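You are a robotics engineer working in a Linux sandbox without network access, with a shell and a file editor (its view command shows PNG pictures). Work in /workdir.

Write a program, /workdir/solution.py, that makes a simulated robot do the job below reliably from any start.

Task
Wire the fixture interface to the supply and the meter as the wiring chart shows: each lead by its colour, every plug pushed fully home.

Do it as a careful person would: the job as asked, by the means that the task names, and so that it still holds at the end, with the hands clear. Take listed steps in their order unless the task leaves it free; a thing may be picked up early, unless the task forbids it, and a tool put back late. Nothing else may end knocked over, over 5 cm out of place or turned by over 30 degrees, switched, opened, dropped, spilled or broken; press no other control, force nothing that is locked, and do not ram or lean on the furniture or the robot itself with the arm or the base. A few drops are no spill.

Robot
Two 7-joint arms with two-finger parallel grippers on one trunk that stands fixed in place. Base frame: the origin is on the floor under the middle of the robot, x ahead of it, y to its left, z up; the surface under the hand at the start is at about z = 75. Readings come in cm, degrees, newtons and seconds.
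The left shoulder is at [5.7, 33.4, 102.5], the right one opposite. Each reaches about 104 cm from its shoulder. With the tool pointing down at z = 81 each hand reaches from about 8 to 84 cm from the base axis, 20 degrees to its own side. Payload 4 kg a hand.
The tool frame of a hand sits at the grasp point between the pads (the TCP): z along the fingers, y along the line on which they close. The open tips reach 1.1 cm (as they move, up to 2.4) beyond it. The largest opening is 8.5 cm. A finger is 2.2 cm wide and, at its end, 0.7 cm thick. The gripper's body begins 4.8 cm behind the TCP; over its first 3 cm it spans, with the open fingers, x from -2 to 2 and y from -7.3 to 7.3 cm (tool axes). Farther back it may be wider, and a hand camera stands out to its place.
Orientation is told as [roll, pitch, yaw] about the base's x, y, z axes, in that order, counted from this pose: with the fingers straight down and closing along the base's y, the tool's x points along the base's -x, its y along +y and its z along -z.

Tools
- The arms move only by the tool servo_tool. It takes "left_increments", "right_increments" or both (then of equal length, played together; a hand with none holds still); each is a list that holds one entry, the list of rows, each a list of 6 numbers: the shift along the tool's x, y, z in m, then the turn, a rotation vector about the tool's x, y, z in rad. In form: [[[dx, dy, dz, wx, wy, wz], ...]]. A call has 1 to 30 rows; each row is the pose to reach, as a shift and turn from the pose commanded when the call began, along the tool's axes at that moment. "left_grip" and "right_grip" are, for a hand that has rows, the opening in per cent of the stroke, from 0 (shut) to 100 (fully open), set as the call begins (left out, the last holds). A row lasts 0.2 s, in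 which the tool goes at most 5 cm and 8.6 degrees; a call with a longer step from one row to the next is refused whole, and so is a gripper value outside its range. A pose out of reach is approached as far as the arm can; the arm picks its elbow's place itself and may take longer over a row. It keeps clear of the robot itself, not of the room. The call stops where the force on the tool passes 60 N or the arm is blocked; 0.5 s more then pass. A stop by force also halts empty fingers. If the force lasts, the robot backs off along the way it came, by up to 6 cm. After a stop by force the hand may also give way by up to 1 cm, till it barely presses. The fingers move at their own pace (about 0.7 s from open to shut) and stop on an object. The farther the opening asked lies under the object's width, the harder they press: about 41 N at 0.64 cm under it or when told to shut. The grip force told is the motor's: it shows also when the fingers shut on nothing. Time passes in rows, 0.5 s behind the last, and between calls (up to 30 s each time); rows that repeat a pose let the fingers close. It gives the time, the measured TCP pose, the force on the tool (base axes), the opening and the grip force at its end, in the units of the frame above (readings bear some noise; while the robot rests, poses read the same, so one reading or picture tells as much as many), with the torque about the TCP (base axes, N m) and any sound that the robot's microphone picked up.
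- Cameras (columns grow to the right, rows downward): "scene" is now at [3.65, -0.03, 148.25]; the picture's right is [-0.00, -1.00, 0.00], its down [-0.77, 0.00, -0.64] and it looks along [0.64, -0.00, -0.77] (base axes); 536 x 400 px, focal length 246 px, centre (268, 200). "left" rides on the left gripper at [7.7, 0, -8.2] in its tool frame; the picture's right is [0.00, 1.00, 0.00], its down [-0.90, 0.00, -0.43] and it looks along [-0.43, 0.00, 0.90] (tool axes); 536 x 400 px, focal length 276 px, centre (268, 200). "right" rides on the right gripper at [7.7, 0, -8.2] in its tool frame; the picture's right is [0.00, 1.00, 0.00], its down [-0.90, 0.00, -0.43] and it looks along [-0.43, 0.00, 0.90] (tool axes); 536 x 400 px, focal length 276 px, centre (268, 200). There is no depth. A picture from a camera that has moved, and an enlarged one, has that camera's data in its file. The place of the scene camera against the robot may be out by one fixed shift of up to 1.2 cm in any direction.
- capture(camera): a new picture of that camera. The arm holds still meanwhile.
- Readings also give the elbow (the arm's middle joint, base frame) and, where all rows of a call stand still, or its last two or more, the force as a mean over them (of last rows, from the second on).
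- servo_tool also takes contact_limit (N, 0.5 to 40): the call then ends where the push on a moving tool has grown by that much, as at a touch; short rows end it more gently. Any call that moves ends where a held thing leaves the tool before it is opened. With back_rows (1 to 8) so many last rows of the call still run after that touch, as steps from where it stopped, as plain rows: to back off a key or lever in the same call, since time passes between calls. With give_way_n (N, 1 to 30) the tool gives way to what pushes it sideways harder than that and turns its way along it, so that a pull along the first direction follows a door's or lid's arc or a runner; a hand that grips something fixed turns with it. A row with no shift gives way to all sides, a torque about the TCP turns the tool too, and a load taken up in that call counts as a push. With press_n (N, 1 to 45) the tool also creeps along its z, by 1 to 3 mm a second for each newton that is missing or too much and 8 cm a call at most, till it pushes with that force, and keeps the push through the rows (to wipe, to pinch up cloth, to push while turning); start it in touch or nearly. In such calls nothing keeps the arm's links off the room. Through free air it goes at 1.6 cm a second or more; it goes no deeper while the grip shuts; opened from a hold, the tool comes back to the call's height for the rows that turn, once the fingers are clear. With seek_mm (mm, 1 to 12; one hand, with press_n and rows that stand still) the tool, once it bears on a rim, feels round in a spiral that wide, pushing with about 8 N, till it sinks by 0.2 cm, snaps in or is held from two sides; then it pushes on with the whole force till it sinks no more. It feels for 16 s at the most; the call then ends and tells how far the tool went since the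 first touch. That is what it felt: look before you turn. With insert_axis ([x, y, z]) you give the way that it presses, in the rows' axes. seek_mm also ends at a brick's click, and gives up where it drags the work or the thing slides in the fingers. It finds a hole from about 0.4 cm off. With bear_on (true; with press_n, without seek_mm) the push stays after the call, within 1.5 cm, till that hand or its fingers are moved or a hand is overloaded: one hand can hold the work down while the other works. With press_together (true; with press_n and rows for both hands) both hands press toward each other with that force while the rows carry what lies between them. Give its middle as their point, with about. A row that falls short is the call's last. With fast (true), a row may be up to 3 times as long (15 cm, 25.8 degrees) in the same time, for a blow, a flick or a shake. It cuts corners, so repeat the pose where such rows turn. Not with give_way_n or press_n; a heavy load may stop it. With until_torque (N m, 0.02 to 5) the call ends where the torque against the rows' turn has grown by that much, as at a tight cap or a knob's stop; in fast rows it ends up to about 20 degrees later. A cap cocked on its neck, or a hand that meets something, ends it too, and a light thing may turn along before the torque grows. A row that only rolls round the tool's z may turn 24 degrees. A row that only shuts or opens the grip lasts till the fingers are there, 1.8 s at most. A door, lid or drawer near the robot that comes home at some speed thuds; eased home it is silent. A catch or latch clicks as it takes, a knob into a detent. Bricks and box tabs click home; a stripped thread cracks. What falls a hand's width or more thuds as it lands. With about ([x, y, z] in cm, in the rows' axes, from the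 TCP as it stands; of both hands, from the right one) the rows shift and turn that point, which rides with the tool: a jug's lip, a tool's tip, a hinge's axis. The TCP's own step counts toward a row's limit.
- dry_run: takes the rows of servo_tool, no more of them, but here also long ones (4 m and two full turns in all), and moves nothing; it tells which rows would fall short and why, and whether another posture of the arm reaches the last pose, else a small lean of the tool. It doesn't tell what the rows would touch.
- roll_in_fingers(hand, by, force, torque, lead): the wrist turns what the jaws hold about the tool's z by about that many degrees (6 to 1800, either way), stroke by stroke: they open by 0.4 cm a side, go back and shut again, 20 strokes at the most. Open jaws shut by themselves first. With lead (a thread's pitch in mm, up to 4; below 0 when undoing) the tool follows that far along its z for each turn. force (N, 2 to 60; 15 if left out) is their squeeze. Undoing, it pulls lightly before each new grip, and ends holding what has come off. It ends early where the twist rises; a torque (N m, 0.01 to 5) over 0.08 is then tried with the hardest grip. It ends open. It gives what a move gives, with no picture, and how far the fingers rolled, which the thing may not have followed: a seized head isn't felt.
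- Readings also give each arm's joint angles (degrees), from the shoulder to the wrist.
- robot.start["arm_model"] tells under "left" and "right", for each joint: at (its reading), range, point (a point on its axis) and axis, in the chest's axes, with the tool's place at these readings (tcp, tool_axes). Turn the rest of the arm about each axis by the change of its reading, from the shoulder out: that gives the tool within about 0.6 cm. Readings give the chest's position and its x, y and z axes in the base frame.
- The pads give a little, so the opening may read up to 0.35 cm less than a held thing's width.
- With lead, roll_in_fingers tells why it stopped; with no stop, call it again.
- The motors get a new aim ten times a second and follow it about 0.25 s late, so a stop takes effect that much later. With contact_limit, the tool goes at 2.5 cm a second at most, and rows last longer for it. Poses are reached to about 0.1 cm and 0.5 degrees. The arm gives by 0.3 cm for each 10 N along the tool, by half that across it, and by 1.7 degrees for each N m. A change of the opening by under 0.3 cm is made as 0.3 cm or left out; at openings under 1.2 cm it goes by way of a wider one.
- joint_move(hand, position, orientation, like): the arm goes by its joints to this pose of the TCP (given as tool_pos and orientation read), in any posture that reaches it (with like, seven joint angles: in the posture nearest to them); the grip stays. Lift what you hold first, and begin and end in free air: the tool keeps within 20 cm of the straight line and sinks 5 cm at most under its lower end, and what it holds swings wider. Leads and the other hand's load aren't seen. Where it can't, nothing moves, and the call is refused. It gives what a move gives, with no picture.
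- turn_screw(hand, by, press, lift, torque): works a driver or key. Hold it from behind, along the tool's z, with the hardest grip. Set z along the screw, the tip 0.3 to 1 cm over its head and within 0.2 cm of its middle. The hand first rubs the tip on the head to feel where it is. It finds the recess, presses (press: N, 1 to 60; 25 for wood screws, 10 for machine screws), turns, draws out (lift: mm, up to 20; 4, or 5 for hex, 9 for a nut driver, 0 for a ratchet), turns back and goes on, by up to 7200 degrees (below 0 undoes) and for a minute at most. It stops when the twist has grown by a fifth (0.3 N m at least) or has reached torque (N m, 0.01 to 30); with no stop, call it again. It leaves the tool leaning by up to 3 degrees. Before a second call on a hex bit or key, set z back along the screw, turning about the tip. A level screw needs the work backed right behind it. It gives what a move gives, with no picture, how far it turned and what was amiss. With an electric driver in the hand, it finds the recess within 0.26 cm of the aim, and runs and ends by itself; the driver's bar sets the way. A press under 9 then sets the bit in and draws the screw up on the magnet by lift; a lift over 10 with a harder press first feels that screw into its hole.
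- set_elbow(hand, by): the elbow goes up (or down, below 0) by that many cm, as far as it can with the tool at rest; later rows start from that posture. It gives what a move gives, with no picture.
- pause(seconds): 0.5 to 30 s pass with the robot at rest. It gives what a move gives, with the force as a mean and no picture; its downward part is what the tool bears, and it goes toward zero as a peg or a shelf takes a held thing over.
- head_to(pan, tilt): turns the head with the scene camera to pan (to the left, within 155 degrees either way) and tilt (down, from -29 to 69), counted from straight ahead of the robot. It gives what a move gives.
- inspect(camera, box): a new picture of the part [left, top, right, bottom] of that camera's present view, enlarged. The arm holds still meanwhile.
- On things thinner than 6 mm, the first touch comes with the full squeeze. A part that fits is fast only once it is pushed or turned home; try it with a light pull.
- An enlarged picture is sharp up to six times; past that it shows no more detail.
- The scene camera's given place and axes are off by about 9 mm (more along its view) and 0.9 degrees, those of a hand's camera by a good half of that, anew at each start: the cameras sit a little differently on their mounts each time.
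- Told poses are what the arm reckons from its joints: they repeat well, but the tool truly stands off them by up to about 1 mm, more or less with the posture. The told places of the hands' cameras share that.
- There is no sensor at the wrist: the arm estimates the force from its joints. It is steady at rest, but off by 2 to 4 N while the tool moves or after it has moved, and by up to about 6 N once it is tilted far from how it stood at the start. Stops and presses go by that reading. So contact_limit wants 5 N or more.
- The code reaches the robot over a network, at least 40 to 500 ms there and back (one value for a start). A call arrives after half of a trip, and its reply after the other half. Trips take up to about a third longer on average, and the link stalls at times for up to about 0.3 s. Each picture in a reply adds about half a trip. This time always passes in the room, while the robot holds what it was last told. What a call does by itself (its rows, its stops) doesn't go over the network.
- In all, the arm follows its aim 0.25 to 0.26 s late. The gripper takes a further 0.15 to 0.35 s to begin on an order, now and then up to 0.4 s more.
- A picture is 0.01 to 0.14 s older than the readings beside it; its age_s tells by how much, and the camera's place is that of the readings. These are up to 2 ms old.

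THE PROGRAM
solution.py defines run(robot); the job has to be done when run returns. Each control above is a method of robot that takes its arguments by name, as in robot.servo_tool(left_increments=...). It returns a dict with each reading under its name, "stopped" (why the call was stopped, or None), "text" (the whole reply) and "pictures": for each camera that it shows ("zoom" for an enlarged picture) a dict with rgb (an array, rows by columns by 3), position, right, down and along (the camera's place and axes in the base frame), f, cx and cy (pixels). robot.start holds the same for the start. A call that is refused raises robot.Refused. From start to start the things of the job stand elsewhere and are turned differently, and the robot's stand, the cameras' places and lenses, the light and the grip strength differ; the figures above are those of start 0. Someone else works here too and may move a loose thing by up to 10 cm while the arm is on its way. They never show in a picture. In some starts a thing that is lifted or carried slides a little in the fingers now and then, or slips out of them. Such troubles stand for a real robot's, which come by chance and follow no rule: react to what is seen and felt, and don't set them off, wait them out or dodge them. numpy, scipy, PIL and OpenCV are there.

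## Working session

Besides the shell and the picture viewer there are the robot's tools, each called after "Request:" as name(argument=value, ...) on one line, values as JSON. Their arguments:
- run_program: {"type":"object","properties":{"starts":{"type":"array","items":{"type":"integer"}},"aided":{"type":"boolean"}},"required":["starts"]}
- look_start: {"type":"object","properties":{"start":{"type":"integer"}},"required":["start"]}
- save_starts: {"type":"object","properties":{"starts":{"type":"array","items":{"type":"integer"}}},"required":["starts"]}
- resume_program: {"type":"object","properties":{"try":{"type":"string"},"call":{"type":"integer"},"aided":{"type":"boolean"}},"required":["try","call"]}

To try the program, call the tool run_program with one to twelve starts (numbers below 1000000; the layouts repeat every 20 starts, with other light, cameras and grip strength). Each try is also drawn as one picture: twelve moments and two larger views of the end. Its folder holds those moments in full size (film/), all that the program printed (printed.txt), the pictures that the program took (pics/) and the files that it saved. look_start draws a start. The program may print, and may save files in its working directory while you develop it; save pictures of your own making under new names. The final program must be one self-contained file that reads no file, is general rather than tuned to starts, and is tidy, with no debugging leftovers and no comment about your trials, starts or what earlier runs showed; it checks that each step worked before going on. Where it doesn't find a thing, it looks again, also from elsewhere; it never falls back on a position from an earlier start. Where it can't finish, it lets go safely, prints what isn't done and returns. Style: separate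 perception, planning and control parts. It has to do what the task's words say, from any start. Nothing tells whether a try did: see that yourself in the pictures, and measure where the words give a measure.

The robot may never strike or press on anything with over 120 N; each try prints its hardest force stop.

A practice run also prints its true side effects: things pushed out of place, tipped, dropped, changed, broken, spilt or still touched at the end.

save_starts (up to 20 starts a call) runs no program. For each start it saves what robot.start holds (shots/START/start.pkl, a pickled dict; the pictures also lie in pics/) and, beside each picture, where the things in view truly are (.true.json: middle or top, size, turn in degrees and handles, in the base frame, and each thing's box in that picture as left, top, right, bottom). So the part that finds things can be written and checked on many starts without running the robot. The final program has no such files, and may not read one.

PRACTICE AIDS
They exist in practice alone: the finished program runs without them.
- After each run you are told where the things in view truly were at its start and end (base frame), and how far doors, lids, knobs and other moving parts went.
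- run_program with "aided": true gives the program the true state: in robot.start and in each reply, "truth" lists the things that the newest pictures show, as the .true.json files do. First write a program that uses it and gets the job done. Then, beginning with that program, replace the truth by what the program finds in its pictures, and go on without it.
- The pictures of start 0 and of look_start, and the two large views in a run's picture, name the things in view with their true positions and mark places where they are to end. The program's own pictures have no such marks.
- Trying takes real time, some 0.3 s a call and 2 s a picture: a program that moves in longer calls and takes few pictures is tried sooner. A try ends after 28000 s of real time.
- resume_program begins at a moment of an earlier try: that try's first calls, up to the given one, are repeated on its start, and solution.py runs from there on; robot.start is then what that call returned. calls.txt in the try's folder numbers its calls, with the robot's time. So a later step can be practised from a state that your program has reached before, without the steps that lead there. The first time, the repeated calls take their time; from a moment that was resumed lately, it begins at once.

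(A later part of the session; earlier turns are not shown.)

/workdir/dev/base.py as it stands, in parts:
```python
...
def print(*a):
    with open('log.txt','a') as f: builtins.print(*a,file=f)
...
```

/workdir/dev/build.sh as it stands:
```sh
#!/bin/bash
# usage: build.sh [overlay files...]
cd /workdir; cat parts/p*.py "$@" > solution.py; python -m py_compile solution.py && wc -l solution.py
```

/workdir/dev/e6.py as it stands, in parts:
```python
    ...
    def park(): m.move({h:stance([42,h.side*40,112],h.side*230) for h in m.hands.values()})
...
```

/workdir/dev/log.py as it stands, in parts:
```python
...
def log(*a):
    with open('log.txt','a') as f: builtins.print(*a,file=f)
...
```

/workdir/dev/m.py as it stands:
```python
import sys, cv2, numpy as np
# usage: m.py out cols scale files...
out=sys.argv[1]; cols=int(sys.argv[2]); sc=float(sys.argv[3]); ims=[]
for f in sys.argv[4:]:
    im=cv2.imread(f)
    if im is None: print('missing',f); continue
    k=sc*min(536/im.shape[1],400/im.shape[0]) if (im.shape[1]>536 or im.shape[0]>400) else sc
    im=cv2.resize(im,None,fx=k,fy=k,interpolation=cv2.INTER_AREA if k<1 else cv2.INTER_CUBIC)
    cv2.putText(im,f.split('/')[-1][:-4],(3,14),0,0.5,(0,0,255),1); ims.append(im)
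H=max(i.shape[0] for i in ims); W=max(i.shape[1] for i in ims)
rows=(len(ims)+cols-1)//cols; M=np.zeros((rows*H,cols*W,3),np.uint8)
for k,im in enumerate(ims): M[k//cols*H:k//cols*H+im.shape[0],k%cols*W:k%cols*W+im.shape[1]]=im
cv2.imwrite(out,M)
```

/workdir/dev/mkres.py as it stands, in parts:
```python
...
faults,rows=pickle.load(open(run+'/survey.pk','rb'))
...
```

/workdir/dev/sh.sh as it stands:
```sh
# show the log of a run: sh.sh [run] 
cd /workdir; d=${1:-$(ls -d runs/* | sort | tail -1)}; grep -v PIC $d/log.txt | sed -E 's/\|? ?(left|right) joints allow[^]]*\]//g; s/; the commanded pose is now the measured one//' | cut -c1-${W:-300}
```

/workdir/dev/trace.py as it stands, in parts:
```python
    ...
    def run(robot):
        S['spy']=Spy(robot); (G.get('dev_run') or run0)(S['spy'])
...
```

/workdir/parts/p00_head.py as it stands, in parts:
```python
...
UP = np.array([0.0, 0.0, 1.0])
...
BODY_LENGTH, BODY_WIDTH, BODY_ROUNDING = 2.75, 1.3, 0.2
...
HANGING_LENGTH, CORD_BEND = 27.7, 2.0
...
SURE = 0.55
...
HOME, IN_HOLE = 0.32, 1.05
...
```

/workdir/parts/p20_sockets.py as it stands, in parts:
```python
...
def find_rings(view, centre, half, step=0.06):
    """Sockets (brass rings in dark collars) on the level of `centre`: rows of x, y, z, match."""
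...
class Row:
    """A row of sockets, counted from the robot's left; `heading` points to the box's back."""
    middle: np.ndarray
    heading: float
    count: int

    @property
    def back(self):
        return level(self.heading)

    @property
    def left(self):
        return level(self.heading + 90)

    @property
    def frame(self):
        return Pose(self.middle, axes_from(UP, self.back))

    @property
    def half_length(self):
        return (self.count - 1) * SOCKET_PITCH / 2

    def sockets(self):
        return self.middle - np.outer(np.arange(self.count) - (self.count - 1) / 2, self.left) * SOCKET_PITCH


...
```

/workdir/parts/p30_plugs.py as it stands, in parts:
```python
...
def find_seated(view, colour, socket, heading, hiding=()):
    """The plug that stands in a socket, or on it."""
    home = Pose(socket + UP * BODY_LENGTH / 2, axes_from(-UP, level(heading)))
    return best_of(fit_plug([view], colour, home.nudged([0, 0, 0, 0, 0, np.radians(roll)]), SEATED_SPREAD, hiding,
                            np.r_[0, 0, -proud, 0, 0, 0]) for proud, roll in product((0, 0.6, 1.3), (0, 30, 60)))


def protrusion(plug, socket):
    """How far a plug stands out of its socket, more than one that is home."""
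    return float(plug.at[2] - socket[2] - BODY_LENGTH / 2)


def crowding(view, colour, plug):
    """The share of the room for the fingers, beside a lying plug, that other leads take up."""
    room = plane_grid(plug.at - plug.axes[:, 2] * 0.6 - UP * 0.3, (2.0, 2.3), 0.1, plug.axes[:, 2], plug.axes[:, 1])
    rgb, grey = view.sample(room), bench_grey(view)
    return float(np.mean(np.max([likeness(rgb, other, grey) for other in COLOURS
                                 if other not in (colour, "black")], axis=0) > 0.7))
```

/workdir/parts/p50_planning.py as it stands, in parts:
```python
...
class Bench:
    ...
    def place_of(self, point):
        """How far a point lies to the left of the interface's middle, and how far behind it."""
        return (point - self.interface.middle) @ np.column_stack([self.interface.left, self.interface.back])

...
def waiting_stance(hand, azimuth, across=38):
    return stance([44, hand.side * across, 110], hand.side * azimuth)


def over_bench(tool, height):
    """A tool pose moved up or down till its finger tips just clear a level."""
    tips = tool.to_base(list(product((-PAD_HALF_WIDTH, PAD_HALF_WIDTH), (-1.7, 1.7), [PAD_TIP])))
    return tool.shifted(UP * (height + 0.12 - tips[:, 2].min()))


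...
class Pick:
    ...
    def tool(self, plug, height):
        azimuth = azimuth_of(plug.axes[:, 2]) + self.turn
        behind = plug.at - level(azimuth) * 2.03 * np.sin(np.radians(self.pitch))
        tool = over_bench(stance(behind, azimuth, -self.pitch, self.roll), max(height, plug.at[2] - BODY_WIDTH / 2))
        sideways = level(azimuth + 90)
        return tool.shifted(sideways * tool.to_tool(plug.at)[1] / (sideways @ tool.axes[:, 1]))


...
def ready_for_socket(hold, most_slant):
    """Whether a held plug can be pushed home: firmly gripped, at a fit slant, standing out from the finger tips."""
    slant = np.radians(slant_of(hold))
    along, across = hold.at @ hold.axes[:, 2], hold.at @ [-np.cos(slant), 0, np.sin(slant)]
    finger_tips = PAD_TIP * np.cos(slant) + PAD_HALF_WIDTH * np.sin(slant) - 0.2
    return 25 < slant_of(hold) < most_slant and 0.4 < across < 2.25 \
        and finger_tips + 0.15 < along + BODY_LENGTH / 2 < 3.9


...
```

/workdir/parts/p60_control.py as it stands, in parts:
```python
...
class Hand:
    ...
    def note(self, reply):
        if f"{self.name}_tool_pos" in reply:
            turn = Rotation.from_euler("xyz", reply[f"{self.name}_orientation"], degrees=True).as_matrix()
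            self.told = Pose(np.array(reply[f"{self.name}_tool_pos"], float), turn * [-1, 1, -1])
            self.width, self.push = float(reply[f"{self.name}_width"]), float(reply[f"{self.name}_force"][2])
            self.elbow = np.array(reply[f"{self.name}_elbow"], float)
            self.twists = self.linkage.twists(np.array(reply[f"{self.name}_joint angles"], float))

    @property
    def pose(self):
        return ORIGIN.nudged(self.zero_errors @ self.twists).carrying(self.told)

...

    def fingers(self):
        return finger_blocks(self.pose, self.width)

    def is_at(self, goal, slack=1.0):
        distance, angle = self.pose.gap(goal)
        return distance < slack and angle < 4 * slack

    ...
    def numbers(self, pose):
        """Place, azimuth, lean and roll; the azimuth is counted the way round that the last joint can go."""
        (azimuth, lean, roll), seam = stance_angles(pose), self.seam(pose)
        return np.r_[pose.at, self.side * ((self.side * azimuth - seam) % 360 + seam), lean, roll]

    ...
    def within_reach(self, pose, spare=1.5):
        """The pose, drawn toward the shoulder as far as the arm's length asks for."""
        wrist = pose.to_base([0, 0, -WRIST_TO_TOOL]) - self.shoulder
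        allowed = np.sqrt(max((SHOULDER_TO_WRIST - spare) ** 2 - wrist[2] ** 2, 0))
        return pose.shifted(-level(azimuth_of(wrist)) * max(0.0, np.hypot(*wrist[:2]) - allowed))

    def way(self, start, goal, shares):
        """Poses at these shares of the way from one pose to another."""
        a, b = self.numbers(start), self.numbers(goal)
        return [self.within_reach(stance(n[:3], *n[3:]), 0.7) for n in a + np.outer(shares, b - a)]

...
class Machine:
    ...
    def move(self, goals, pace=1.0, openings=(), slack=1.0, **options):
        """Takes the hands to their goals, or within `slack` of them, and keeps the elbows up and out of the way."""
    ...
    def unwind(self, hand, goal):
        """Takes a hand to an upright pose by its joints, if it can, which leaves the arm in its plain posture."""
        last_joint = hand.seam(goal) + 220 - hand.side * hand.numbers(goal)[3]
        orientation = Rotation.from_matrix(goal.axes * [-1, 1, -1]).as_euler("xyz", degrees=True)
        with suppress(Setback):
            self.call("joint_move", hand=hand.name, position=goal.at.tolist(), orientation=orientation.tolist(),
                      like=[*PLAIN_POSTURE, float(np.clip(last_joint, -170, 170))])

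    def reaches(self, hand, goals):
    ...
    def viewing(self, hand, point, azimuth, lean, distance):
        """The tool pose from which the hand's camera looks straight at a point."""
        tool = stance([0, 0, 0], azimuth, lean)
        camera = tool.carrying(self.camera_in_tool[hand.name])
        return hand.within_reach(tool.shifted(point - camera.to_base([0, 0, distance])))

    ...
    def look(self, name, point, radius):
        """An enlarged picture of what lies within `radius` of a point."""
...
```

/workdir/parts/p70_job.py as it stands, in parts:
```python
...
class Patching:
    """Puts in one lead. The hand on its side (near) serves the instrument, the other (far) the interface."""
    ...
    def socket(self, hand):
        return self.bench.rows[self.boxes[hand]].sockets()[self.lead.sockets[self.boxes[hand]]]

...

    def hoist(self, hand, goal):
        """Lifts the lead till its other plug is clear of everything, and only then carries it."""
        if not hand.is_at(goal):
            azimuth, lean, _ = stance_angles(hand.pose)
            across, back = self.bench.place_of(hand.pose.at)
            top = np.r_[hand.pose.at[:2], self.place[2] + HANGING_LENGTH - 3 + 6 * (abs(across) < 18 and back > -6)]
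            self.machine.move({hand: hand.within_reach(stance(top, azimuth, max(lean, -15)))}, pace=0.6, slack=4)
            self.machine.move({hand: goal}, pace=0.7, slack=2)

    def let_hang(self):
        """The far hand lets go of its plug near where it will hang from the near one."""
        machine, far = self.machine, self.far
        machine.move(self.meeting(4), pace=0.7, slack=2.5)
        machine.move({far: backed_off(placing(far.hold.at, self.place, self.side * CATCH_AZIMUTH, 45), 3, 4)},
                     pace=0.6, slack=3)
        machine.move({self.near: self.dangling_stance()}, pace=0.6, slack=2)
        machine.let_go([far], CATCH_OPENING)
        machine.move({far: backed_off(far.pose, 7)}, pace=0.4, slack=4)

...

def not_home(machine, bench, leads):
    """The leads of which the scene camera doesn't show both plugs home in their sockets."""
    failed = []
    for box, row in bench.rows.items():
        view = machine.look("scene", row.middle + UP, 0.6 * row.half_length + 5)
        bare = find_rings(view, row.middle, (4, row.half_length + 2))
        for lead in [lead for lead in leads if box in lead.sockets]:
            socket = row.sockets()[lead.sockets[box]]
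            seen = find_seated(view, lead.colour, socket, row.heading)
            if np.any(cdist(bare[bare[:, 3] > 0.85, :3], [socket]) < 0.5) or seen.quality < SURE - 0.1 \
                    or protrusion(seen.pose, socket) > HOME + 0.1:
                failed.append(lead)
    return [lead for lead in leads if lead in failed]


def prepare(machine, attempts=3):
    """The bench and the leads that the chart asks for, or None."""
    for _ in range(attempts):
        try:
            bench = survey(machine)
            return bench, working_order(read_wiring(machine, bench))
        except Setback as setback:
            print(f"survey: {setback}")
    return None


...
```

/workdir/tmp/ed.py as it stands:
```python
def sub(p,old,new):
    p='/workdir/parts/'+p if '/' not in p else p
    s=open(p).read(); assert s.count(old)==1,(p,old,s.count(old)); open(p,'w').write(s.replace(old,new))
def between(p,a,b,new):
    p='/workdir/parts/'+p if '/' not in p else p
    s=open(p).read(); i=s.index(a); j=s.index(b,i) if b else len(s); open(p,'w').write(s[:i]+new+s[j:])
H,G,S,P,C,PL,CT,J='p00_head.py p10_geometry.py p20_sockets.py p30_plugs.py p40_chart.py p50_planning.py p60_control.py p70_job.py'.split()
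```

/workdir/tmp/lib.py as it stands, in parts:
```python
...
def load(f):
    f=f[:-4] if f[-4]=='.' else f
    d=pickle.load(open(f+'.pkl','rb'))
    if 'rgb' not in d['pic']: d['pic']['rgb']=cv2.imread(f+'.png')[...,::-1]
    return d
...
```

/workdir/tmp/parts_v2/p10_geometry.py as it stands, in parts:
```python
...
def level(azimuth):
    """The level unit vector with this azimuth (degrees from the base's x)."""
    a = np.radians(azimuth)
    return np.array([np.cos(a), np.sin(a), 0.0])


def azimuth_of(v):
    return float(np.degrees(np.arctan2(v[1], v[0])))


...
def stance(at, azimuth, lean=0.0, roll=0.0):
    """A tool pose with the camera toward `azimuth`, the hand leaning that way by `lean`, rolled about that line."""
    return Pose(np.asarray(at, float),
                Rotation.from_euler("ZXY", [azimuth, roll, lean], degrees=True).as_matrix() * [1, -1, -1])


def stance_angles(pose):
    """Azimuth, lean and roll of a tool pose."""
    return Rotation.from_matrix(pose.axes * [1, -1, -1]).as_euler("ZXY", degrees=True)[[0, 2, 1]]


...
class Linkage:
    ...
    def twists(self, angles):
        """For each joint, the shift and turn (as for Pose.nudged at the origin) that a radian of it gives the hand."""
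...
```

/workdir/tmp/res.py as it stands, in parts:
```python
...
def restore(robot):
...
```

```bash
cd /workdir && W=330 dev/sh.sh runs/029_start10 | awk '/>> yellow pick_up/{p=1} />> yellow plug_in/{p=0} p' | grep -v FIT | grep -B12 -A6 -m1 SETBACK
```

```text
>> yellow pick_up
296 servo t 595.5 r550  L [44.0,38.08,110.03] [0.2,-0.3,-91.1] F[0.3,0.8,0.9] w2.32/0 J[-59,27,-80,84,-153,-90,71] R [43.96,-24.92,110.02] [0.2,0.0,-20.0] F[0.3,-0.2,-0.4] w2.32/0 J[17,10,7,85,-1,84,149] 
297 set_e t 597.5 r551 {'hand': 'left', 'by': 4.5} L [44.04,38.06,110.03] [0.2,-0.3,-91.1] F[2.0,1.6,1.9] w2.32/0 J[-44,14,-47,84,-169,-85,87] 
298 servo t 602.2 r553  L [43.98,37.98,109.95] [-0.1,-0.2,131.0] F[-1.7,0.8,-0.7] w2.32/0 J[-48,56,-119,84,-124,-117,175] R [43.97,-24.98,110.02] [0.2,-0.1,-20.0] F[0.1,0.0,0.0] w2.32/0 J[17,10,7,85,-1,84,149] left hand out of reach, approached as far as the arm can: row 20 (row 20: joint 6, 7 at its end (1 is at the shoulder); 
299 set_e t 603.2 r554 {'hand': 'left', 'by': 18.8} L [43.95,37.97,109.95] [-0.1,-0.4,131.0] F[-1.5,0.9,-0.3] w2.32/0 J[-48,56,-119,84,-124,-117,175] left hand out of reach, approached as far as the arm can: row 1
300 servo t 604.3 r554  L [43.78,37.84,109.83] [-0.5,0.0,130.5] F[1.3,0.5,0.0] w2.32/0 J[-49,56,-119,85,-124,-117,175] R [43.96,-24.98,110.02] [0.2,0.0,-20.0] F[0.2,-0.5,0.3] w2.32/0 J[17,10,7,85,-1,84,149] left hand out of reach, approached as far as the arm can: row 2 (row 2: joint 6, 7 at its end (1 is at the shoulder); short
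301 set_e t 605.3 r555 {'hand': 'left', 'by': 18.8} L [43.78,37.83,109.82] [-0.4,0.0,130.6] F[1.4,0.5,0.0] w2.32/0 J[-49,56,-119,85,-124,-117,175] left hand out of reach, approached as far as the arm can: row 1
SETBACK pick_up the left hand can't get to where it was sent
>> yellow regroup
302 servo t 606.6 r555 {'right_grip': 30.6} R [43.97,-24.97,110.01] [-0.3,-0.2,-20.0] F[0.9,-0.5,0.2] w2.6/0 J[18,10,7,85,-1,84,149]
303 servo t 607.9 r556 {'left_grip': 30.6} L [43.78,37.83,109.83] [-0.4,0.0,130.6] F[1.3,0.5,0.1] w2.6/0 J[-49,56,-119,85,-124,-117,175]
304 joint t 610.2 r556 {'hand': 'right'} R [44.02,-24.99,109.97] [-0.1,0.0,-19.9] F[0.4,0.2,0.3] w2.6/0 J[-5,11,-21,84,4,84,143] 
305 servo t 611.3 r557  L [43.67,37.68,109.7] [-0.5,-0.1,129.8] F[0.4,0.9,0.4] w2.6/0 J[-49,56,-119,86,-124,-117,175] left hand out of reach, approached as far as the arm can: row 2 (row 2: joint 6, 7 at its end (1 is at the shoulder); short by 0.3 cm and 6.0 degrees) 
306 set_e t 612.3 r557 {'hand': 'left', 'by': 18.9} L [43.67,37.68,109.69] [-0.5,0.0,129.8] F[0.5,0.8,0.4] w2.6/0 J[-49,57,-119,86,-124,-117,175] left hand out of reach, approached as far as the arm can: row 1
```

```bash
cd /workdir && W=300 dev/sh.sh runs/029_start10 | awk '$1>=238 && $1<=296' | grep -v FIT | grep -E " L \[" | sed -E 's/ F\[[^]]*\]//g; s/ R \[.*J\[[^]]*\]//' | cut -c1-210
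```

```text
241 servo t 497.2 r452 {'left_grip': 30.6} L [40.97,-3.15,95.46] [0.2,51.8,129.6] w2.6/0 J[48,16,8,137,-158,26,164]
242 servo t 499.1 r453  L [40.84,-3.17,86.53] [-0.3,52.0,129.6] w2.6/0 J[62,37,27,142,-157,52,159]
244 servo t 501.2 r454  L [40.87,-3.17,80.01] [0.6,52.3,129.2] w2.6/0 J[66,54,35,142,-156,71,152]
245 set_e t 502.9 r455 {'hand': 'left', 'by': 4.4} L [40.91,-3.17,80.04] [0.5,52.2,129.1] w2.6/0 J[52,50,16,141,-163,65,168] 
247 servo t 505.4 r458 {'contact_limit': 12} L [40.85,-3.18,77.51] [-0.5,51.9,128.7] w2.6/0 J[60,57,25,141,-162,71,160]
248 servo t 507.0 r460 {'left_grip': 0.0} L [40.86,-3.17,77.54] [-0.5,51.9,128.7] w1.32/23 J[60,57,25,141,-162,71,160]
249 servo t 509.2 r463  L [40.9,-3.13,85.47] [0.4,52.0,129.6] w1.32/23 J[70,43,41,142,-150,60,148]
250 set_e t 510.9 r464 {'hand': 'left', 'by': 4.1} L [40.9,-3.12,85.43] [0.4,52.0,129.7] w1.32/23 J[55,38,18,142,-160,54,165] 
251 servo t 515.2 r469  L [40.93,-3.12,110.73] [0.2,15.0,129.5] w1.28/23 J[1,30,-74,78,-144,-78,157]
252 set_e t 517.0 r471 {'hand': 'left', 'by': 5.2} L [40.93,-3.11,110.73] [0.2,15.1,129.5] w1.28/23 J[11,21,-50,78,-161,-72,169] left hand out of reach, approached as far as the arm can: row 1
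253 servo t 522.3 r476  L [55.51,33.22,110.77] [-0.1,-0.1,-130.1] w1.32/22 J[-22,30,-42,61,-159,-95,115]
254 set_e t 524.0 r478 {'hand': 'left', 'by': 2.5} L [55.5,33.19,110.79] [-0.1,0.0,-130.2] w1.32/23 J[-12,27,-22,61,-169,-93,122] 
269 servo t 548.3 r500  L [55.58,32.4,96.83] [0.1,-38.0,-91.5] w1.32/23 J[-51,55,-68,79,-167,-72,85] 
270 set_e t 549.5 r501 {'hand': 'left', 'by': 9.9} L [55.61,32.35,96.82] [0.2,-38.0,-91.6] w1.32/23 J[-50,52,-62,79,-173,-71,89] left hand out of reach, approached as far as the arm can: row 1
273 servo t 552.2 r504  L [55.6,32.41,100.41] [0.3,-39.0,-91.6] w1.32/23 J[-52,55,-73,75,-165,-76,81] 
274 set_e t 553.5 r506 {'hand': 'left', 'by': 10.8} L [55.59,32.4,100.42] [0.3,-38.9,-91.6] w1.32/23 J[-51,51,-65,75,-173,-75,87] left hand out of reach, approached as far as the arm can: row 1
277 servo t 557.1 r510  L [65.28,20.89,98.19] [0.2,-38.9,-91.5] w1.32/23 J[-32,64,-76,60,-154,-76,70] 
278 set_e t 558.8 r512 {'hand': 'left', 'by': 11.6} L [65.28,20.89,98.21] [-0.2,-38.8,-91.0] w1.28/23 J[-28,56,-54,60,-175,-73,82] left hand out of reach, approached as far as the arm can: row 1
281 servo t 565.7 r520 {'contact_limit': 20} L [65.33,20.9,85.79] [-0.2,-38.8,-91.5] w1.28/23 J[-32,72,-68,67,-153,-64,75] 
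282 set_e t 567.4 r523 {'hand': 'left', 'by': 12.2} L [65.32,20.89,85.82] [-0.1,-38.8,-91.6] w1.28/22 J[-28,65,-52,68,-172,-60,87] left hand out of reach, approached as far as the arm can: row 1
283 servo t 569.7 r526 {'contact_limit': 20} L [65.19,17.89,85.23] [0.0,-38.7,-91.6] w1.28/23 J[-28,67,-58,69,-163,-58,80] 
284 set_e t 571.0 r528 {'hand': 'left', 'by': 9.2} L [65.18,17.9,85.22] [0.0,-38.7,-91.6] w1.28/23 J[-26,64,-50,69,-173,-57,86] left hand out of reach, approached as far as the arm can: row 1
285 servo t 572.4 r529 {'contact_limit': 20} L [65.21,17.82,84.82] [0.6,-38.7,-91.5] w1.28/22 J[-26,65,-52,70,-170,-56,84] 
286 set_e t 573.5 r531 {'hand': 'left', 'by': 7.6} L [65.22,17.82,84.85] [0.6,-38.7,-91.5] w1.28/23 J[-25,64,-49,70,-174,-56,87] left hand out of reach, approached as far as the arm can: row 1
288 servo t 581.6 r543 {'press_n': 24.0, 'seek_mm': 6, 'about': [1.2631225223391236, 0.022395091175097533, 4.562383546984256]} L [65.17,17.93,82.78] [1.2,-39.4,-91.9] w1.32/23 J[-26,66,-50,71,-173,-53,88] | the
289 servo t 583.2 r544 {'right_grip': 27.1, 'left_grip': 27.1} L [65.17,17.93,82.77] [1.2,-39.4,-91.9] w2.32/0 J[-26,66,-50,71,-173,-53,88] 
290 servo t 585.5 r545  L [65.28,22.95,84.26] [1.2,-39.5,-91.9] w2.32/0 J[-34,70,-62,69,-160,-60,82] 
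291 set_e t 587.0 r546 {'hand': 'left', 'by': 10.4} L [65.28,22.95,84.27] [1.2,-39.4,-91.9] w2.32/0 J[-31,65,-50,69,-173,-59,91] left hand out of reach, approached as far as the arm can: row 1
294 servo t 590.2 r548  L [65.34,25.89,100.26] [1.2,-39.4,-91.9] w2.32/0 J[-36,65,-79,56,-154,-81,73] 
295 set_e t 592.0 r548 {'hand': 'left', 'by': 11.7} L [65.34,25.9,100.23] [1.2,-39.4,-92.0] w2.32/0 J[-32,56,-56,57,-174,-78,85] left hand out of reach, approached as far as the arm can: row 1
296 servo t 595.5 r550  L [44.0,38.08,110.03] [0.2,-0.3,-91.1] w2.32/0 J[-59,27,-80,84,-153,-90,71] 
```

```bash
cd /workdir && cp -r parts tmp/parts_v3 && cat > tmp/p1.py <<'EOF'
exec(open('/workdir/tmp/ed.py').read())
sub(CT,'''            self.twists = self.linkage.twists(np.array(reply[f"{self.name}_joint angles"], float))
''','''            self.angles = np.array(reply[f"{self.name}_joint angles"], float)
            self.twists = self.linkage.twists(self.angles)
''')
sub(CT,'''    def fingers(self):
''','''    @property
    def flipped(self):
        """Whether the wrist is bent the wrong way, in which its joints soon come to their ends."""
        return self.angles[5] < 0

    def fingers(self):
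''')
sub(J,'''            self.machine.move({hand: goal}, pace=0.7, slack=2)

    def let_hang''','''            if hand.flipped:
                self.machine.unwind(hand, goal)
            self.machine.move({hand: goal}, pace=0.7, slack=2)

    def let_hang''')
sub(PL,'''        behind = plug.at - level(azimuth) * 2.03 * np.sin(np.radians(self.pitch))
        tool = over_bench(stance(behind, azimuth, -self.pitch, self.roll), max(height, plug.at[2] - BODY_WIDTH / 2))
''','''        pitch = self.pitch if self.turn else min(self.pitch, 52 + np.degrees(np.arcsin(plug.axes[2, 2])))
        behind = plug.at - level(azimuth) * 2.03 * np.sin(np.radians(pitch))
        tool = over_bench(stance(behind, azimuth, -pitch, self.roll), max(height, plug.at[2] - BODY_WIDTH / 2))
''')
sub(PL,'0.4 < across < 2.25','0.4 < across < 2.35')
sub(P,'''def crowding(''','''def shows_home(view, colour, socket, heading):
    """Whether a view shows a plug of this colour home in a socket, and nothing of the socket's brass."""
    rings, seen = find_rings(view, socket, (2, 2)), find_seated(view, colour, socket, heading)
    return not np.any(cdist(rings[rings[:, 3] > 0.85, :3], [socket]) < 0.5) and seen.quality > SURE - 0.1 \\
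        and protrusion(seen.pose, socket) < HOME + 0.1


def crowding(''')
between(J,'def not_home(','def prepare(','''def park(machine):
    with suppress(Setback):
        machine.move({hand: waiting_stance(hand, hand.side * hand.numbers(hand.pose)[3])
                      for hand in machine.hands.values()}, slack=10)


def look_again(machine, colour, socket, heading):
    """Whether a hand's camera, from one side or another, shows a plug home in a socket."""
    hand = machine.left if socket[1] > 0 else machine.right
    for azimuth in (230, 290, 190):
        with suppress(Setback):
            machine.move({hand: machine.viewing(hand, socket, hand.side * azimuth, 15, 36)}, slack=10)
            if shows_home(machine.look(hand.name, socket + UP * 2, 4), colour, socket, heading):
                return True
    return False


def not_home(machine, bench, leads):
    """The leads of which no camera shows both plugs home in their sockets."""
    views = {box: machine.look("scene", row.middle + UP, 0.6 * row.half_length + 5) for box, row in bench.rows.items()}
    failed = []
    for lead, (box, row) in product(leads, bench.rows.items()):
        if box in lead.sockets and lead not in failed:
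            plug = lead.colour, row.sockets()[lead.sockets[box]], row.heading
            if not shows_home(views[box], *plug):
                if not look_again(machine, *plug):
                    failed.append(lead)
                park(machine)
    return failed


''')
sub(J,'''    with suppress(Setback):
        machine.move({hand: waiting_stance(hand, hand.side * hand.numbers(hand.pose)[3])
                      for hand in machine.hands.values()}, slack=10)
    missing''','''    park(machine)
    missing''')
EOF
python tmp/p1.py; cat dev/mkres.py; cat dev/e9.py; grep -n "^25[01] \|^150 \|^149 " runs/029_start10/calls.txt | cut -c1-150; head -3 runs/029_start10/calls.txt | cut -c1-200
```

```text
# mkres.py run call -> tmp/res.py : overlay with restore(robot) -> machine, bench, leads
import sys,glob,pickle,base64,re,os
run,call=sys.argv[1],int(sys.argv[2]); n=int(re.search(r'start(\d+)',run)[1])
s=pickle.load(open(f'/workdir/shots/{n}/start.pkl','rb'))
faults,rows=pickle.load(open(run+'/survey.pk','rb'))
P=sorted((int(os.path.basename(f).split('_')[0]),f) for f in glob.glob(run+'/[0-9]*.pkl')+glob.glob(run+'/pics/[0-9]*.pkl'))
f=[f for k,f in P if k<=call][-1] if len(sys.argv)<4 else [f for k,f in P if k==int(sys.argv[3])][0]
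holds=pickle.load(open(f,'rb'))['extra']['holds']; print(f,list(holds))
blob=base64.b64encode(pickle.dumps(dict(start={k:s[k] for k in('arm_model','chest position','chest axes')},faults=faults,rows=rows,holds=holds))).decode()
open('/workdir/tmp/res.py','w').write(f'''
import base64
def restore(robot):
    D=pickle.loads(base64.b64decode("{blob}"))
    robot.start=dict(robot.start,**D['start'])
    m=Machine(robot); m.allow_for(D['faults'])
    rows={{k:Row(a,b,c) for k,a,b,c in D['rows']}}
    for h,(a,b) in D['holds'].items(): m.hands[h].hold=Pose(a,b)
    robot.extra=lambda:dict(mounts=m.faults,holds={{h.name:(h.hold.at,h.hold.axes) for h in m.hands.values() if h.hold}})
    pickle.dump((m.faults,D['rows']),open('survey.pk','wb'))
    W=dict(black=('supply',3,1),orange=('supply',2,4),red=('supply',1,0),yellow=('supply',0,2),blue=('meter',0,7),green=('meter',1,5),white=('meter',2,9),purple=('meter',3,6))
    return m,Bench(rows,chart_frame(rows)),{{c:Lead(c,*w) for c,w in W.items()}}
''')
def dev_run(robot):
    m,b,leads=restore(robot); p=Patching(m,b,leads['black'],[])
    def truth(h):
        m.look(h.name,p.socket(h)+UP*2,4)
        t=min([t for t in robot.truth if t['name']=='black patch plug'],key=lambda t:np.linalg.norm(t['centre']-p.socket(h)))
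        return f"{np.array(t['centre'])-p.socket(h)} tilt {t['tilt']}"
    for h,tilt in ():
        home=h.pose; tip=h.hold.to_base(TIP); az,lean,_=stance_angles(home)
        m.move({h:placing(tip,home.to_base(tip),az,lean+tilt)},pace=.3); log('  TRIAL',h.name,tilt,truth(h))
        try: p.push_home(h)
        except Setback as e: log('  SETBACK',e)
        log('  AFTER',truth(h),robot.last[h.name+'_force'])
        p.regroup(); p.measure_hold(p.near); p.measure_hold(p.far); p.come_over_sockets()
    p.regroup(); p.lay_down(); m.look('scene',b.beside(1,0,-8),20); p.pick_up(); p.hoist(p.near,p.dangling_stance()); p.catch(); p.measure_hold(p.near); p.measure_hold(p.far)
    m.let_go([p.near],3); p.regroup(); p.lay_down(); m.look('scene',b.beside(1,0,-8),20); p.run()
149:149 282.1 s servo_tool
150:150 285.6 s servo_tool
250:250 510.9 s set_elbow
251:251 515.2 s servo_tool
1 2.0 s joint_move
2 3.2 s servo_tool
3 5.6 s joint_move
```

```bash
cd /workdir && ls runs/029_start10/2[4-6]*.pkl runs/029_start10/15*.pkl | xargs -n1 basename | tr '\n' ' '; cat > dev/e9.py <<'EOF'
def dev_run(robot):
    m,b,leads=restore(robot); done=[leads[c] for c in('black','orange')]; p=Patching(m,b,leads['red'],done)
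    log('RESULT',p.run()); done.append(leads['red']); park(m)
    log('NOTHOME',not_home(m,b,done))
    for c in('black','red'):
        for box,k in leads[c].sockets.items(): log('AGAIN',c,box,look_again(m,c,b.rows[box].sockets()[k],b.rows[box].heading)); park(m)
    log('AGAIN none',look_again(m,'black',b.rows['meter'].sockets()[1],0)); park(m)
EOF
python dev/mkres.py runs/029_start10 250 258 && dev/build.sh dev/log.py tmp/res.py dev/e9.py dev/trace.py
```

```text
156_red_watchhanging_right.pkl 158_red_watchhanging_right.pkl 243_red_pickup_left.pkl 246_red_pickup_left.pkl 259_red_watchhanging_right.pkl 261_red_watchhanging_right.pkl 263_red_watchhanging_right.pkl 265_red_catch_right.pkl Traceback (most recent call last):
  File "/workdir/dev/mkres.py", line 7, in <module>
    f=[f for k,f in P if k<=call][-1] if len(sys.argv)<4 else [f for k,f in P if k==int(sys.argv[3])][0]
                                                              ~~~~~~~~~~~~~~~~~~~~~~~~~~~~~~~~~~~~~~~^^^
IndexError: list index out of range
```

```bash
cd /workdir && python dev/mkres.py runs/029_start10 250 259 && dev/build.sh dev/log.py tmp/res.py dev/e9.py dev/trace.py
```

```text
runs/029_start10/259_red_watchhanging_right.pkl ['left']
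1675 solution.py
```

Request:
resume_program(try="029_start10", call=250, aided=true)

```text
start 10: the program ran to its end; ended at 721 s after 159 calls; force stops 0; side effects: none; picture: runs/030_start10/film.png
truly, at the start (base frame, cm): yellow patch lead middle [65.9, 39.6, 75.3]; yellow patch plug middle [62.1, 31.5, 75.6], turned 169.0 degrees; yellow patch plug middle [66.2, 30.7, 75.6], turned 169.0 degrees; red patch lead middle [51.3, 35.8, 75.4]; red patch plug middle [45.0, 29.3, 75.6], turned 149.0 degrees; red patch plug middle [48.7, 27.4, 75.6], turned 149.0 degrees; orange patch lead middle [77.9, 37.3, 75.3]; orange patch plug middle [75.6, 28.7, 75.6], turned 179.0 degrees; orange patch plug middle [79.8, 28.6, 75.6], turned 179.0 degrees; black patch lead middle [56.1, 39.2, 75.3]; black patch plug middle [53.3, 30.7, 75.7], turned 173.0 degrees; black patch plug middle [57.4, 30.3, 75.6], turned 174.0 degrees; blue patch lead middle [60.4, -33.5, 75.4]; blue patch plug middle [61.3, -24.5, 75.7], turned -19.0 degrees; blue patch plug middle [65.3, -25.9, 75.6], turned -20.0 degrees; green patch lead middle [44.8, -26.4, 75.3]
truly, at the end (base frame, cm): yellow patch lead middle [65.9, 39.6, 75.3]; yellow patch plug middle [62.1, 31.5, 75.6], turned 169.0 degrees; red patch lead middle [59.2, 16.3, 88.6]; red patch plug middle [65.1, 16.0, 80.9], turned -2.0 degrees; red patch plug middle [54.5, 19.3, 80.9], turned 0.0 degrees; orange patch lead middle [61.5, 6.2, 87.3]; orange patch plug middle [65.1, 12.6, 80.9], turned -1.0 degrees; orange patch plug middle [54.5, 5.7, 80.9], turned 89.0 degrees; black patch lead middle [59.2, 11.7, 88.7]; black patch plug middle [54.5, 15.9, 80.9], turned -180.0 degrees; black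 patch plug middle [65.0, 9.2, 80.9], turned -3.0 degrees; blue patch lead middle [60.4, -33.5, 75.4]; blue patch plug middle [61.3, -24.5, 75.7], turned -19.0 degrees; blue patch plug middle [65.3, -25.9, 75.6], turned -20.0 degrees; green patch lead middle [44.8, -26.4, 75.3]; green patch plug middle [42.0, -17.8, 75.6], turned 4.0 degrees
```

```bash
cd /workdir && W=230 dev/sh.sh runs/030_start10 | sed -E 's/ F\[[^]]*\]//g' | head -12; grep -E "RESULT|NOTHOME|AGAIN|HOLD|SETBACK|find_seated|FINAL" runs/030_start10/log.txt | cut -c1-150; python dev/m.py tmp/a.png 4 0.55 $(ls runs/030_start10/*final*.png)
```

```text
>> red hoist left 
1 servo t 516.1 r6  L [40.91,-3.05,110.71] [0.4,15.1,129.6] w1.28/23 J[1,31,-75,78,-144,-78,157]
2 set_e t 517.9 r8 {'hand': 'left', 'by': 5.2} L [40.88,-3.07,110.75] [0.3,15.1,129.6] w1.28/23 J[11,21,-49,78,-161,-72,169] left hand out of reach, approached as far as the arm can: row 1
3 REFUSED joint_move it found no way there; nothing moved
4 servo t 523.5 r14  L [55.57,33.14,110.78] [0.2,0.3,-130.1] w1.32/22 J[-22,30,-42,61,-159,-94,115]
5 set_e t 525.1 r15 {'hand': 'left', 'by': 2.5} L [55.59,33.1,110.83] [0.1,0.3,-130.1] w1.32/23 J[-12,27,-22,61,-169,-92,122] 
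>> red catch
>> red watch_hanging
6 servo t 528.6 r19 {'right_grip': 45.9} R [37.2,16.75,102.94] [0.1,-24.8,40.1] w3.92/0 J[31,32,-52,83,46,60,127]
7 set_e t 530.5 r21 {'hand': 'right', 'by': 3.8} R [37.22,16.77,102.98] [0.1,-24.8,40.0] w3.92/0 J[46,25,-24,84,27,52,139] 
8 servo t 532.4 r22 {'right_grip': 45.9} R [43.41,21.91,99.71] [0.1,-25.2,40.0] w3.92/0 J[46,36,-23,72,29,52,142]
9 pause t 533.6 r22 {'seconds': 0.5} 
   HOLD right [-0.02  0.06  2.06] slant 38.6 w 1.32 ready True
   HOLD left [-0.46 -0.01  2.41] slant 38.7 w 1.32 ready True
   HOLD right [ 0.02 -0.03  2.12] slant 38.8 w 1.32 ready True
   FIT find_seated red q0.83 [54.52 19.29 81.15] tilt 0.4 az -180 err [ 0.02 -0.   -0.04] tilt 0 cpu 0.1
   FIT find_seated red q0.75 [65.15 15.95 81.07] tilt 0.5 az -0 err [ 0.05 -0.05 -0.12] tilt 0 cpu 0.1
RESULT True
   FIT find_seated black q0.83 [54.49 15.96 81.05] tilt 2.2 az -77 err [-0.02  0.07 -0.14] tilt 0 cpu 0.0
   FIT find_seated black q0.74 [64.96  9.22 81.03] tilt 1.5 az -83 err [-0.04  0.03 -0.16] tilt 0 cpu 0.1
   FIT find_seated orange q0.92 [54.5   5.69 81.18] tilt 1.2 az 3 err [ 0.01  0.   -0.01] tilt 0 cpu 0.0
   FIT find_seated orange q0.84 [65.05 12.59 81.22] tilt 0.7 az -84 err [-0.05 -0.01  0.03] tilt 0 cpu 0.0
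   FIT find_seated red q0.93 [54.52 19.28 81.17] tilt 0.3 az -1 err [ 0.02 -0.02 -0.02] tilt 0 cpu 0.0
   FIT find_seated red q0.66 [65.14 15.99 81.16] tilt 1.1 az -80 err [ 0.04 -0.01 -0.03] tilt 0 cpu 0.0
FINAL done 3 not home []
NOTHOME []
   FIT find_seated black q0.58 [64.96  9.14 80.2 ] tilt 0.7 az -18 err [-0.04 -0.06 -0.99] tilt 0 cpu 0.0
AGAIN black supply True
AGAIN black interface False
AGAIN red supply False
AGAIN red interface False
   FIT find_seated black q0.37 [65.33 -3.74 80.69] tilt 0.3 az -2 err [  0.32 -12.94  -0.5 ] tilt 0 cpu 0.1
   FIT find_seated black q0.50 [65.32 -3.73 80.52] tilt 0.2 az -24 err [  0.32 -12.93  -0.67] tilt 0 cpu 0.1
   FIT find_seated black q0.31 [65.34 -3.73 80.79] tilt 0.2 az -59 err [  0.34 -12.93  -0.4 ] tilt 0 cpu 0.1
AGAIN none False
```

View /workdir/tmp/a.png

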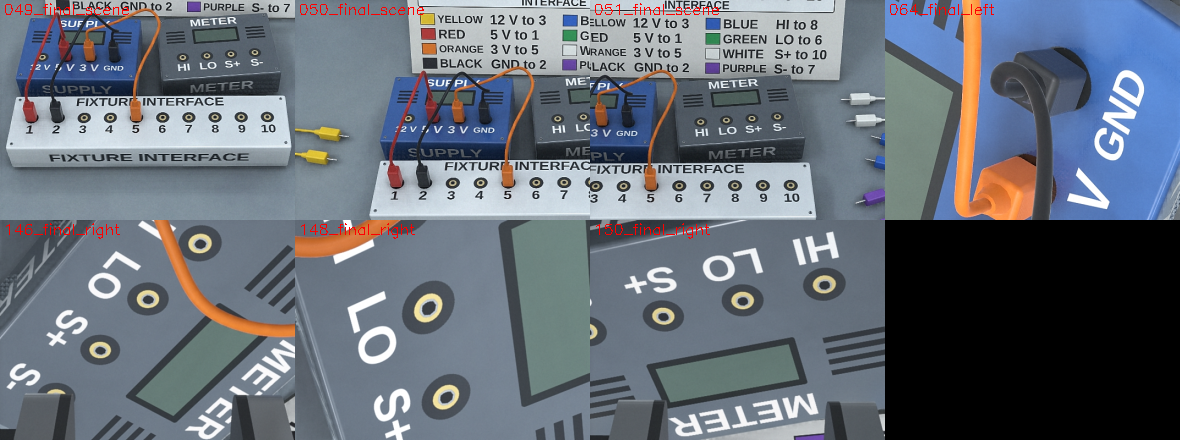

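```bash
cd /workdir && grep -hE "joint" runs/029_*/log.txt runs/02[0-8]_*/log.txt | grep -vE "^[1-4] |out of reach" | sed -E 's/ F\[[^]]*\]//g' | cut -c1-200 | head -40; W=230 dev/sh.sh runs/029_start10 | awk '$1>=305 && $1<=310' | sed -E 's/ F\[[^]]*\]//g'; python - <<'EOF'
import pickle
s=pickle.load(open('/workdir/shots/0/start.pkl','rb'))
print(s['arm_model']['left']['range'])
EOF
```

```text
9 servo t 12.6 r7  L [59.15,4.02,97.07] [0.2,5.2,20.1] w8.53/0 J[18,49,-22,46,12,89,125] left joints allow a turn about the tool's z of: [60.0, -330.0]
11 servo t 15.5 r9  L [46.43,-3.51,91.86] [0.0,-34.1,4.7] w8.53/0 J[56,30,-3,102,50,42,79] left joints allow a turn about the tool's z of: [100.0, -260.0]
13 servo t 17.8 r11  L [47.34,8.56,93.06] [0.0,-27.9,14.8] w8.53/0 J[41,22,-5,109,41,41,88] left joints allow a turn about the tool's z of: [100.0, -360.0]
15 servo t 22.4 r14  L [58.4,13.11,96.92] [-0.1,30.1,95.1] w8.53/0 J[-1,33,-11,83,-27,59,90] left joints allow a turn about the tool's z of: [150.0, -290.0]
17 servo t 27.3 r17  L [58.06,9.57,97.39] [0.0,18.0,-150.1] w8.53/0 J[56,36,42,79,-10,60,-48] left joints allow a turn about the tool's z of: [260.0, -160.0]
20 servo t 32.5 r20  L [58.96,13.51,96.0] [0.0,-10.0,-89.9] w8.53/0 J[28,37,24,72,-25,72,-90] left joints allow a turn about the tool's z of: [320.0, -100.0]
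22 servo t 34.8 r21  L [59.06,25.56,92.5] [0.0,-30.0,-90.4] w8.53/0 J[0,39,16,81,-41,73,-59] left joints allow a turn about the tool's z of: [310.0, -130.0]
24 servo t 37.9 r23  L [43.9,37.95,110.04] [-0.2,-0.2,-89.8] w8.53/0 J[14,9,26,86,-4,85,-77] left joints allow a turn about the tool's z of: [260.0, -100.0]
25 servo t 44.2 r26  L [44.05,37.92,109.95] [-0.1,-0.3,90.0] w8.53/0 J[-2,9,5,86,0,84,98] left joints allow a turn about the tool's z of: [80.0, -280.0]
26 servo t 47.9 r28  R [56.27,5.29,97.37] [0.0,4.8,-20.3] w8.53/0 J[28,53,-22,37,13,93,117] right joints allow a turn about the tool's z of: [310.0, -60.0]
28 servo t 50.9 r30  R [45.84,12.37,91.64] [0.3,-34.0,-4.8] w8.53/0 J[59,38,-7,86,48,52,80] right joints allow a turn about the tool's z of: [250.0, -100.0]
30 servo t 53.3 r31  R [47.38,0.46,92.85] [0.0,-27.8,-14.8] w8.53/0 J[48,30,-7,96,39,50,85] right joints allow a turn about the tool's z of: [350.0, -100.0]
32 servo t 57.8 r34  R [58.42,-4.3,96.83] [0.1,30.3,-94.9] w8.53/0 J[4,36,-16,79,-22,55,79] right joints allow a turn about the tool's z of: [280.0, -150.0]
34 servo t 62.8 r37  R [57.82,-1.08,97.37] [0.1,18.1,150.5] w8.53/0 J[59,42,39,67,-10,68,-56] right joints allow a turn about the tool's z of: [140.0, -260.0]
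37 servo t 68.2 r40  R [58.85,-4.9,95.93] [0.1,-10.2,90.2] w8.53/0 J[33,40,21,65,-24,73,-100] right joints allow a turn about the tool's z of: [80.0, -320.0]
39 servo t 70.5 r43  R [58.76,-16.97,92.4] [-0.1,-30.2,90.2] w8.53/0 J[7,38,11,83,-41,66,-68] right joints allow a turn about the tool's z of: [120.0, -320.0]
41 servo t 73.8 r45  R [44.06,-37.84,110.14] [0.3,0.0,90.0] w8.53/0 J[12,9,24,86,-4,85,-78] right joints allow a turn about the tool's z of: [100.0, -260.0]
42 servo t 80.1 r47  R [44.04,-37.92,110.01] [0.1,-0.2,-89.9] w8.53/0 J[-4,9,3,86,0,84,98] right joints allow a turn about the tool's z of: [280.0, -80.0]
44 servo t 84.0 r50  R [43.94,-24.91,109.97] [-0.1,0.1,-19.8] w8.53/0 J[2,10,-11,84,2,84,146] right joints allow a turn about the tool's z of: [330.0, -30.0]
47 servo t 88.6 r53 {'left_grip': 30.6} L [57.61,32.18,95.55] [-0.3,52.2,84.4] w2.64/0 J[-24,48,-1,71,-43,90,130] left joints allow a turn about the tool's z of: [110.0, -320.0]
48 servo t 90.5 r54  L [57.55,32.24,86.5] [0.0,51.8,84.6] w2.64/0 J[-23,55,0,74,-43,83,138] left joints allow a turn about the tool's z of: [110.0, -330.0]
50 servo t 92.4 r56  L [57.65,32.17,80.03] [-0.1,51.8,84.5] w2.64/0 J[-24,62,-1,74,-43,78,142] left joints allow a turn about the tool's z of: [100.0, -330.0]
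52 servo t 95.0 r57 {'contact_limit': 12} L [57.63,32.19,77.49] [-0.1,52.3,84.5] w2.64/0 J[-24,65,-1,73,-43,77,143] left joints allow a turn about the tool's z of: [100.0, -330.0]
53 servo t 97.0 r58 {'left_grip': 0.0} L [57.63,32.19,77.5] [-0.1,52.3,84.5] w1.28/23 J[-24,65,-1,73,-43,77,143] left joints allow a turn about the tool's z of: [100.0, -330.0]
54 servo t 99.1 r61  L [57.63,32.24,85.59] [-0.2,52.3,84.5] w1.28/23 J[-24,57,-1,74,-43,82,138] left joints allow a turn about the tool's z of: [110.0, -330.0]
55 servo t 102.4 r65  L [57.76,32.18,110.72] [0.1,14.8,84.5] w1.28/23 J[-3,30,9,55,-18,98,104] left joints allow a turn about the tool's z of: [80.0, -300.0]
56 servo t 106.5 r70  L [56.65,32.64,110.66] [0.0,7.4,157.2] w1.32/23 J[14,22,25,69,-13,84,32] left joints allow a turn about the tool's z of: [150.0, -240.0]
57 servo t 110.6 r75  L [55.44,33.18,110.54] [0.0,-0.2,-130.0] w1.32/23 J[22,28,41,63,-18,94,-35] left joints allow a turn about the tool's z of: [230.0, -160.0]
59 servo t 115.6 r80 {'right_grip': 45.9} R [37.13,16.81,102.69] [0.0,-24.7,40.3] w3.92/0 J[43,26,-29,84,30,52,137] right joints allow a turn about the tool's z of: [360.0, -50.0]
60 servo t 117.5 r82 {'right_grip': 45.9} R [43.47,21.8,99.71] [0.0,-25.4,40.2] w3.92/0 J[44,37,-27,72,33,53,141] right joints allow a turn about the tool's z of: [360.0, -40.0]
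67 servo t 125.2 r88  R [44.48,28.1,86.6] [0.0,-39.7,4.9] w3.92/0 J[72,56,0,63,46,53,86] right joints allow a turn about the tool's z of: [310.0, -90.0]
69 servo t 127.7 r90  R [50.98,28.29,87.24] [-0.3,-40.7,5.0] w3.92/0 J[67,59,0,55,46,53,93] right joints allow a turn about the tool's z of: [310.0, -90.0]
70 servo t 129.7 r92 {'right_grip': 0.0} R [50.96,28.29,87.25] [-0.3,-40.8,5.0] w1.32/23 J[67,59,0,55,46,53,93] right joints allow a turn about the tool's z of: [310.0, -90.0]
71 servo t 131.6 r93  R [51.05,28.3,92.25] [-0.3,-40.8,5.0] w1.32/23 J[66,56,-2,52,45,58,97] right joints allow a turn about the tool's z of: [310.0, -80.0]
72 servo t 135.1 r98  L [55.58,32.31,96.82] [-0.2,-37.5,-91.2] w1.32/23 J[-5,38,25,81,-47,88,-47] R [47.04,23.51,100.5] [0.1,-38.0,0.3] w1.32/23 J[66,45,-3,57,41,67,97] left joints allow a turn about 
75 servo t 138.0 r102  L [55.54,32.43,100.29] [0.3,-40.1,-91.5] w1.32/23 J[-7,37,24,78,-47,92,-49] R [47.17,23.53,96.83] [0.2,-38.0,-0.2] w1.32/23 J[67,47,-3,61,42,63,93] left joints allow a turn abou
78 servo t 141.9 r108  L [65.05,14.09,97.99] [0.1,-40.0,-91.5] w1.32/23 J[8,45,19,64,-54,83,-69] R [50.14,15.94,98.38] [-0.4,-38.5,0.2] w1.32/22 J[62,38,0,75,43,55,94] left joints allow a turn about t
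81 servo t 148.8 r119 {'contact_limit': 20} L [65.05,14.13,85.7] [0.0,-39.5,-91.5] w1.32/23 J[8,54,18,72,-57,72,-57] R [50.16,15.88,86.02] [0.1,-38.5,-0.2] w1.32/22 J[65,47,3,83,50,41,80] left joints 
82 servo t 151.2 r122 {'contact_limit': 20} L [65.07,11.04,85.09] [0.1,-40.0,-91.6] w1.32/23 J[10,54,17,72,-58,70,-59] R [53.17,15.99,85.31] [0.1,-38.5,-0.2] w1.32/22 J[61,49,3,79,50,41,83] left joint
83 servo t 152.5 r124 {'contact_limit': 20} L [65.02,11.06,84.64] [0.1,-40.0,-91.6] w1.32/22 J[10,55,17,72,-59,70,-58] R [53.19,15.9,85.02] [0.1,-38.2,0.2] w1.32/23 J[61,49,3,80,50,40,83] left joints 
305 servo t 611.3 r557  L [43.67,37.68,109.7] [-0.5,-0.1,129.8] w2.6/0 J[-49,56,-119,86,-124,-117,175] left hand out of reach, approached as far as the arm can: row 2 (row 2: joint 6, 7 at its end (1 is at the shoul
306 set_e t 612.3 r557 {'hand': 'left', 'by': 18.9} L [43.67,37.68,109.69] [-0.5,0.0,129.8] w2.6/0 J[-49,57,-119,86,-124,-117,175] left hand out of reach, approached as far as the arm can: row 1
307 servo t 613.4 r558  L [43.6,37.55,109.53] [-0.7,0.2,129.0] w2.6/0 J[-48,57,-120,86,-124,-117,175] left hand out of reach, approached as far as the arm can: row 2 (row 2: joint 6, 7 at its end (1 is at the should
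308 set_e t 614.4 r558 {'hand': 'left', 'by': 19.3} L [43.59,37.54,109.52] [-0.6,0.2,129.0] w2.6/0 J[-48,57,-120,86,-124,-117,175] left hand out of reach, approached as far as the arm can: row 1
309 joint t 630.6 r565 {'hand': 'left'} L [43.99,38.02,109.97] [0.0,0.2,90.1] w2.6/0 J[-18,10,-12,85,2,84,95] 
[[-175.0, 175.0], [-126.0, 126.0], [-175.0, 175.0], [2.0, 145.0], [-175.0, 175.0], [-117.0, 117.0], [-175.0, 175.0]]
```

```bash
cd /workdir && cat > tmp/p2.py <<'EOF'
exec(open('/workdir/tmp/ed.py').read())
between(J,'    def hoist(self','    def let_hang(','''    def hoist(self, hand, goal):
        """Lifts the lead till its other plug is clear of everything, and only then carries it."""
        if not hand.is_at(goal):
            across, back = self.bench.place_of(hand.pose.at)
            top = np.r_[hand.pose.at[:2], self.place[2] + HANGING_LENGTH - 3 + 6 * (abs(across) < 18 and back > -6)]
            self.machine.move({hand: hand.rising(top)}, pace=0.6, slack=4)
            self.machine.move({hand: goal}, pace=0.7, slack=2)
        if hand.flipped:
            self.machine.unwind(hand, goal)

''')
sub(CT,'''    def way(self, start, goal, shares):''','''    def rising(self, top):
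        """The hand's pose for the top of a lift: near upright or, so that a wrist turned over won't flip, sideways."""
        azimuth, lean, _ = stance_angles(self.pose)
        if abs(self.angles[4]) < 100:
            return self.within_reach(stance(top, azimuth, max(lean, -15)))
        return self.within_reach(stance(top, azimuth_of(top - self.shoulder) + self.side * np.sign(self.angles[4]) * 60,
                                        lean))

    def way(self, start, goal, shares):''')
sub(J,'''def park(machine):
    with suppress(Setback):
        machine.move({hand: waiting_stance(hand, hand.side * hand.numbers(hand.pose)[3])
                      for hand in machine.hands.values()}, slack=10)
''','''def park(machine):
    for hand in machine.hands.values():
        with suppress(Setback):
            machine.move({hand: waiting_stance(hand, hand.side * hand.numbers(hand.pose)[3])}, slack=10)
        if hand.flipped:
            machine.unwind(hand, waiting_stance(hand, 270))
''')
EOF
python tmp/p2.py; dev/build.sh dev/log.py tmp/res.py dev/e9.py dev/trace.py
```

```text
1684 solution.py
```

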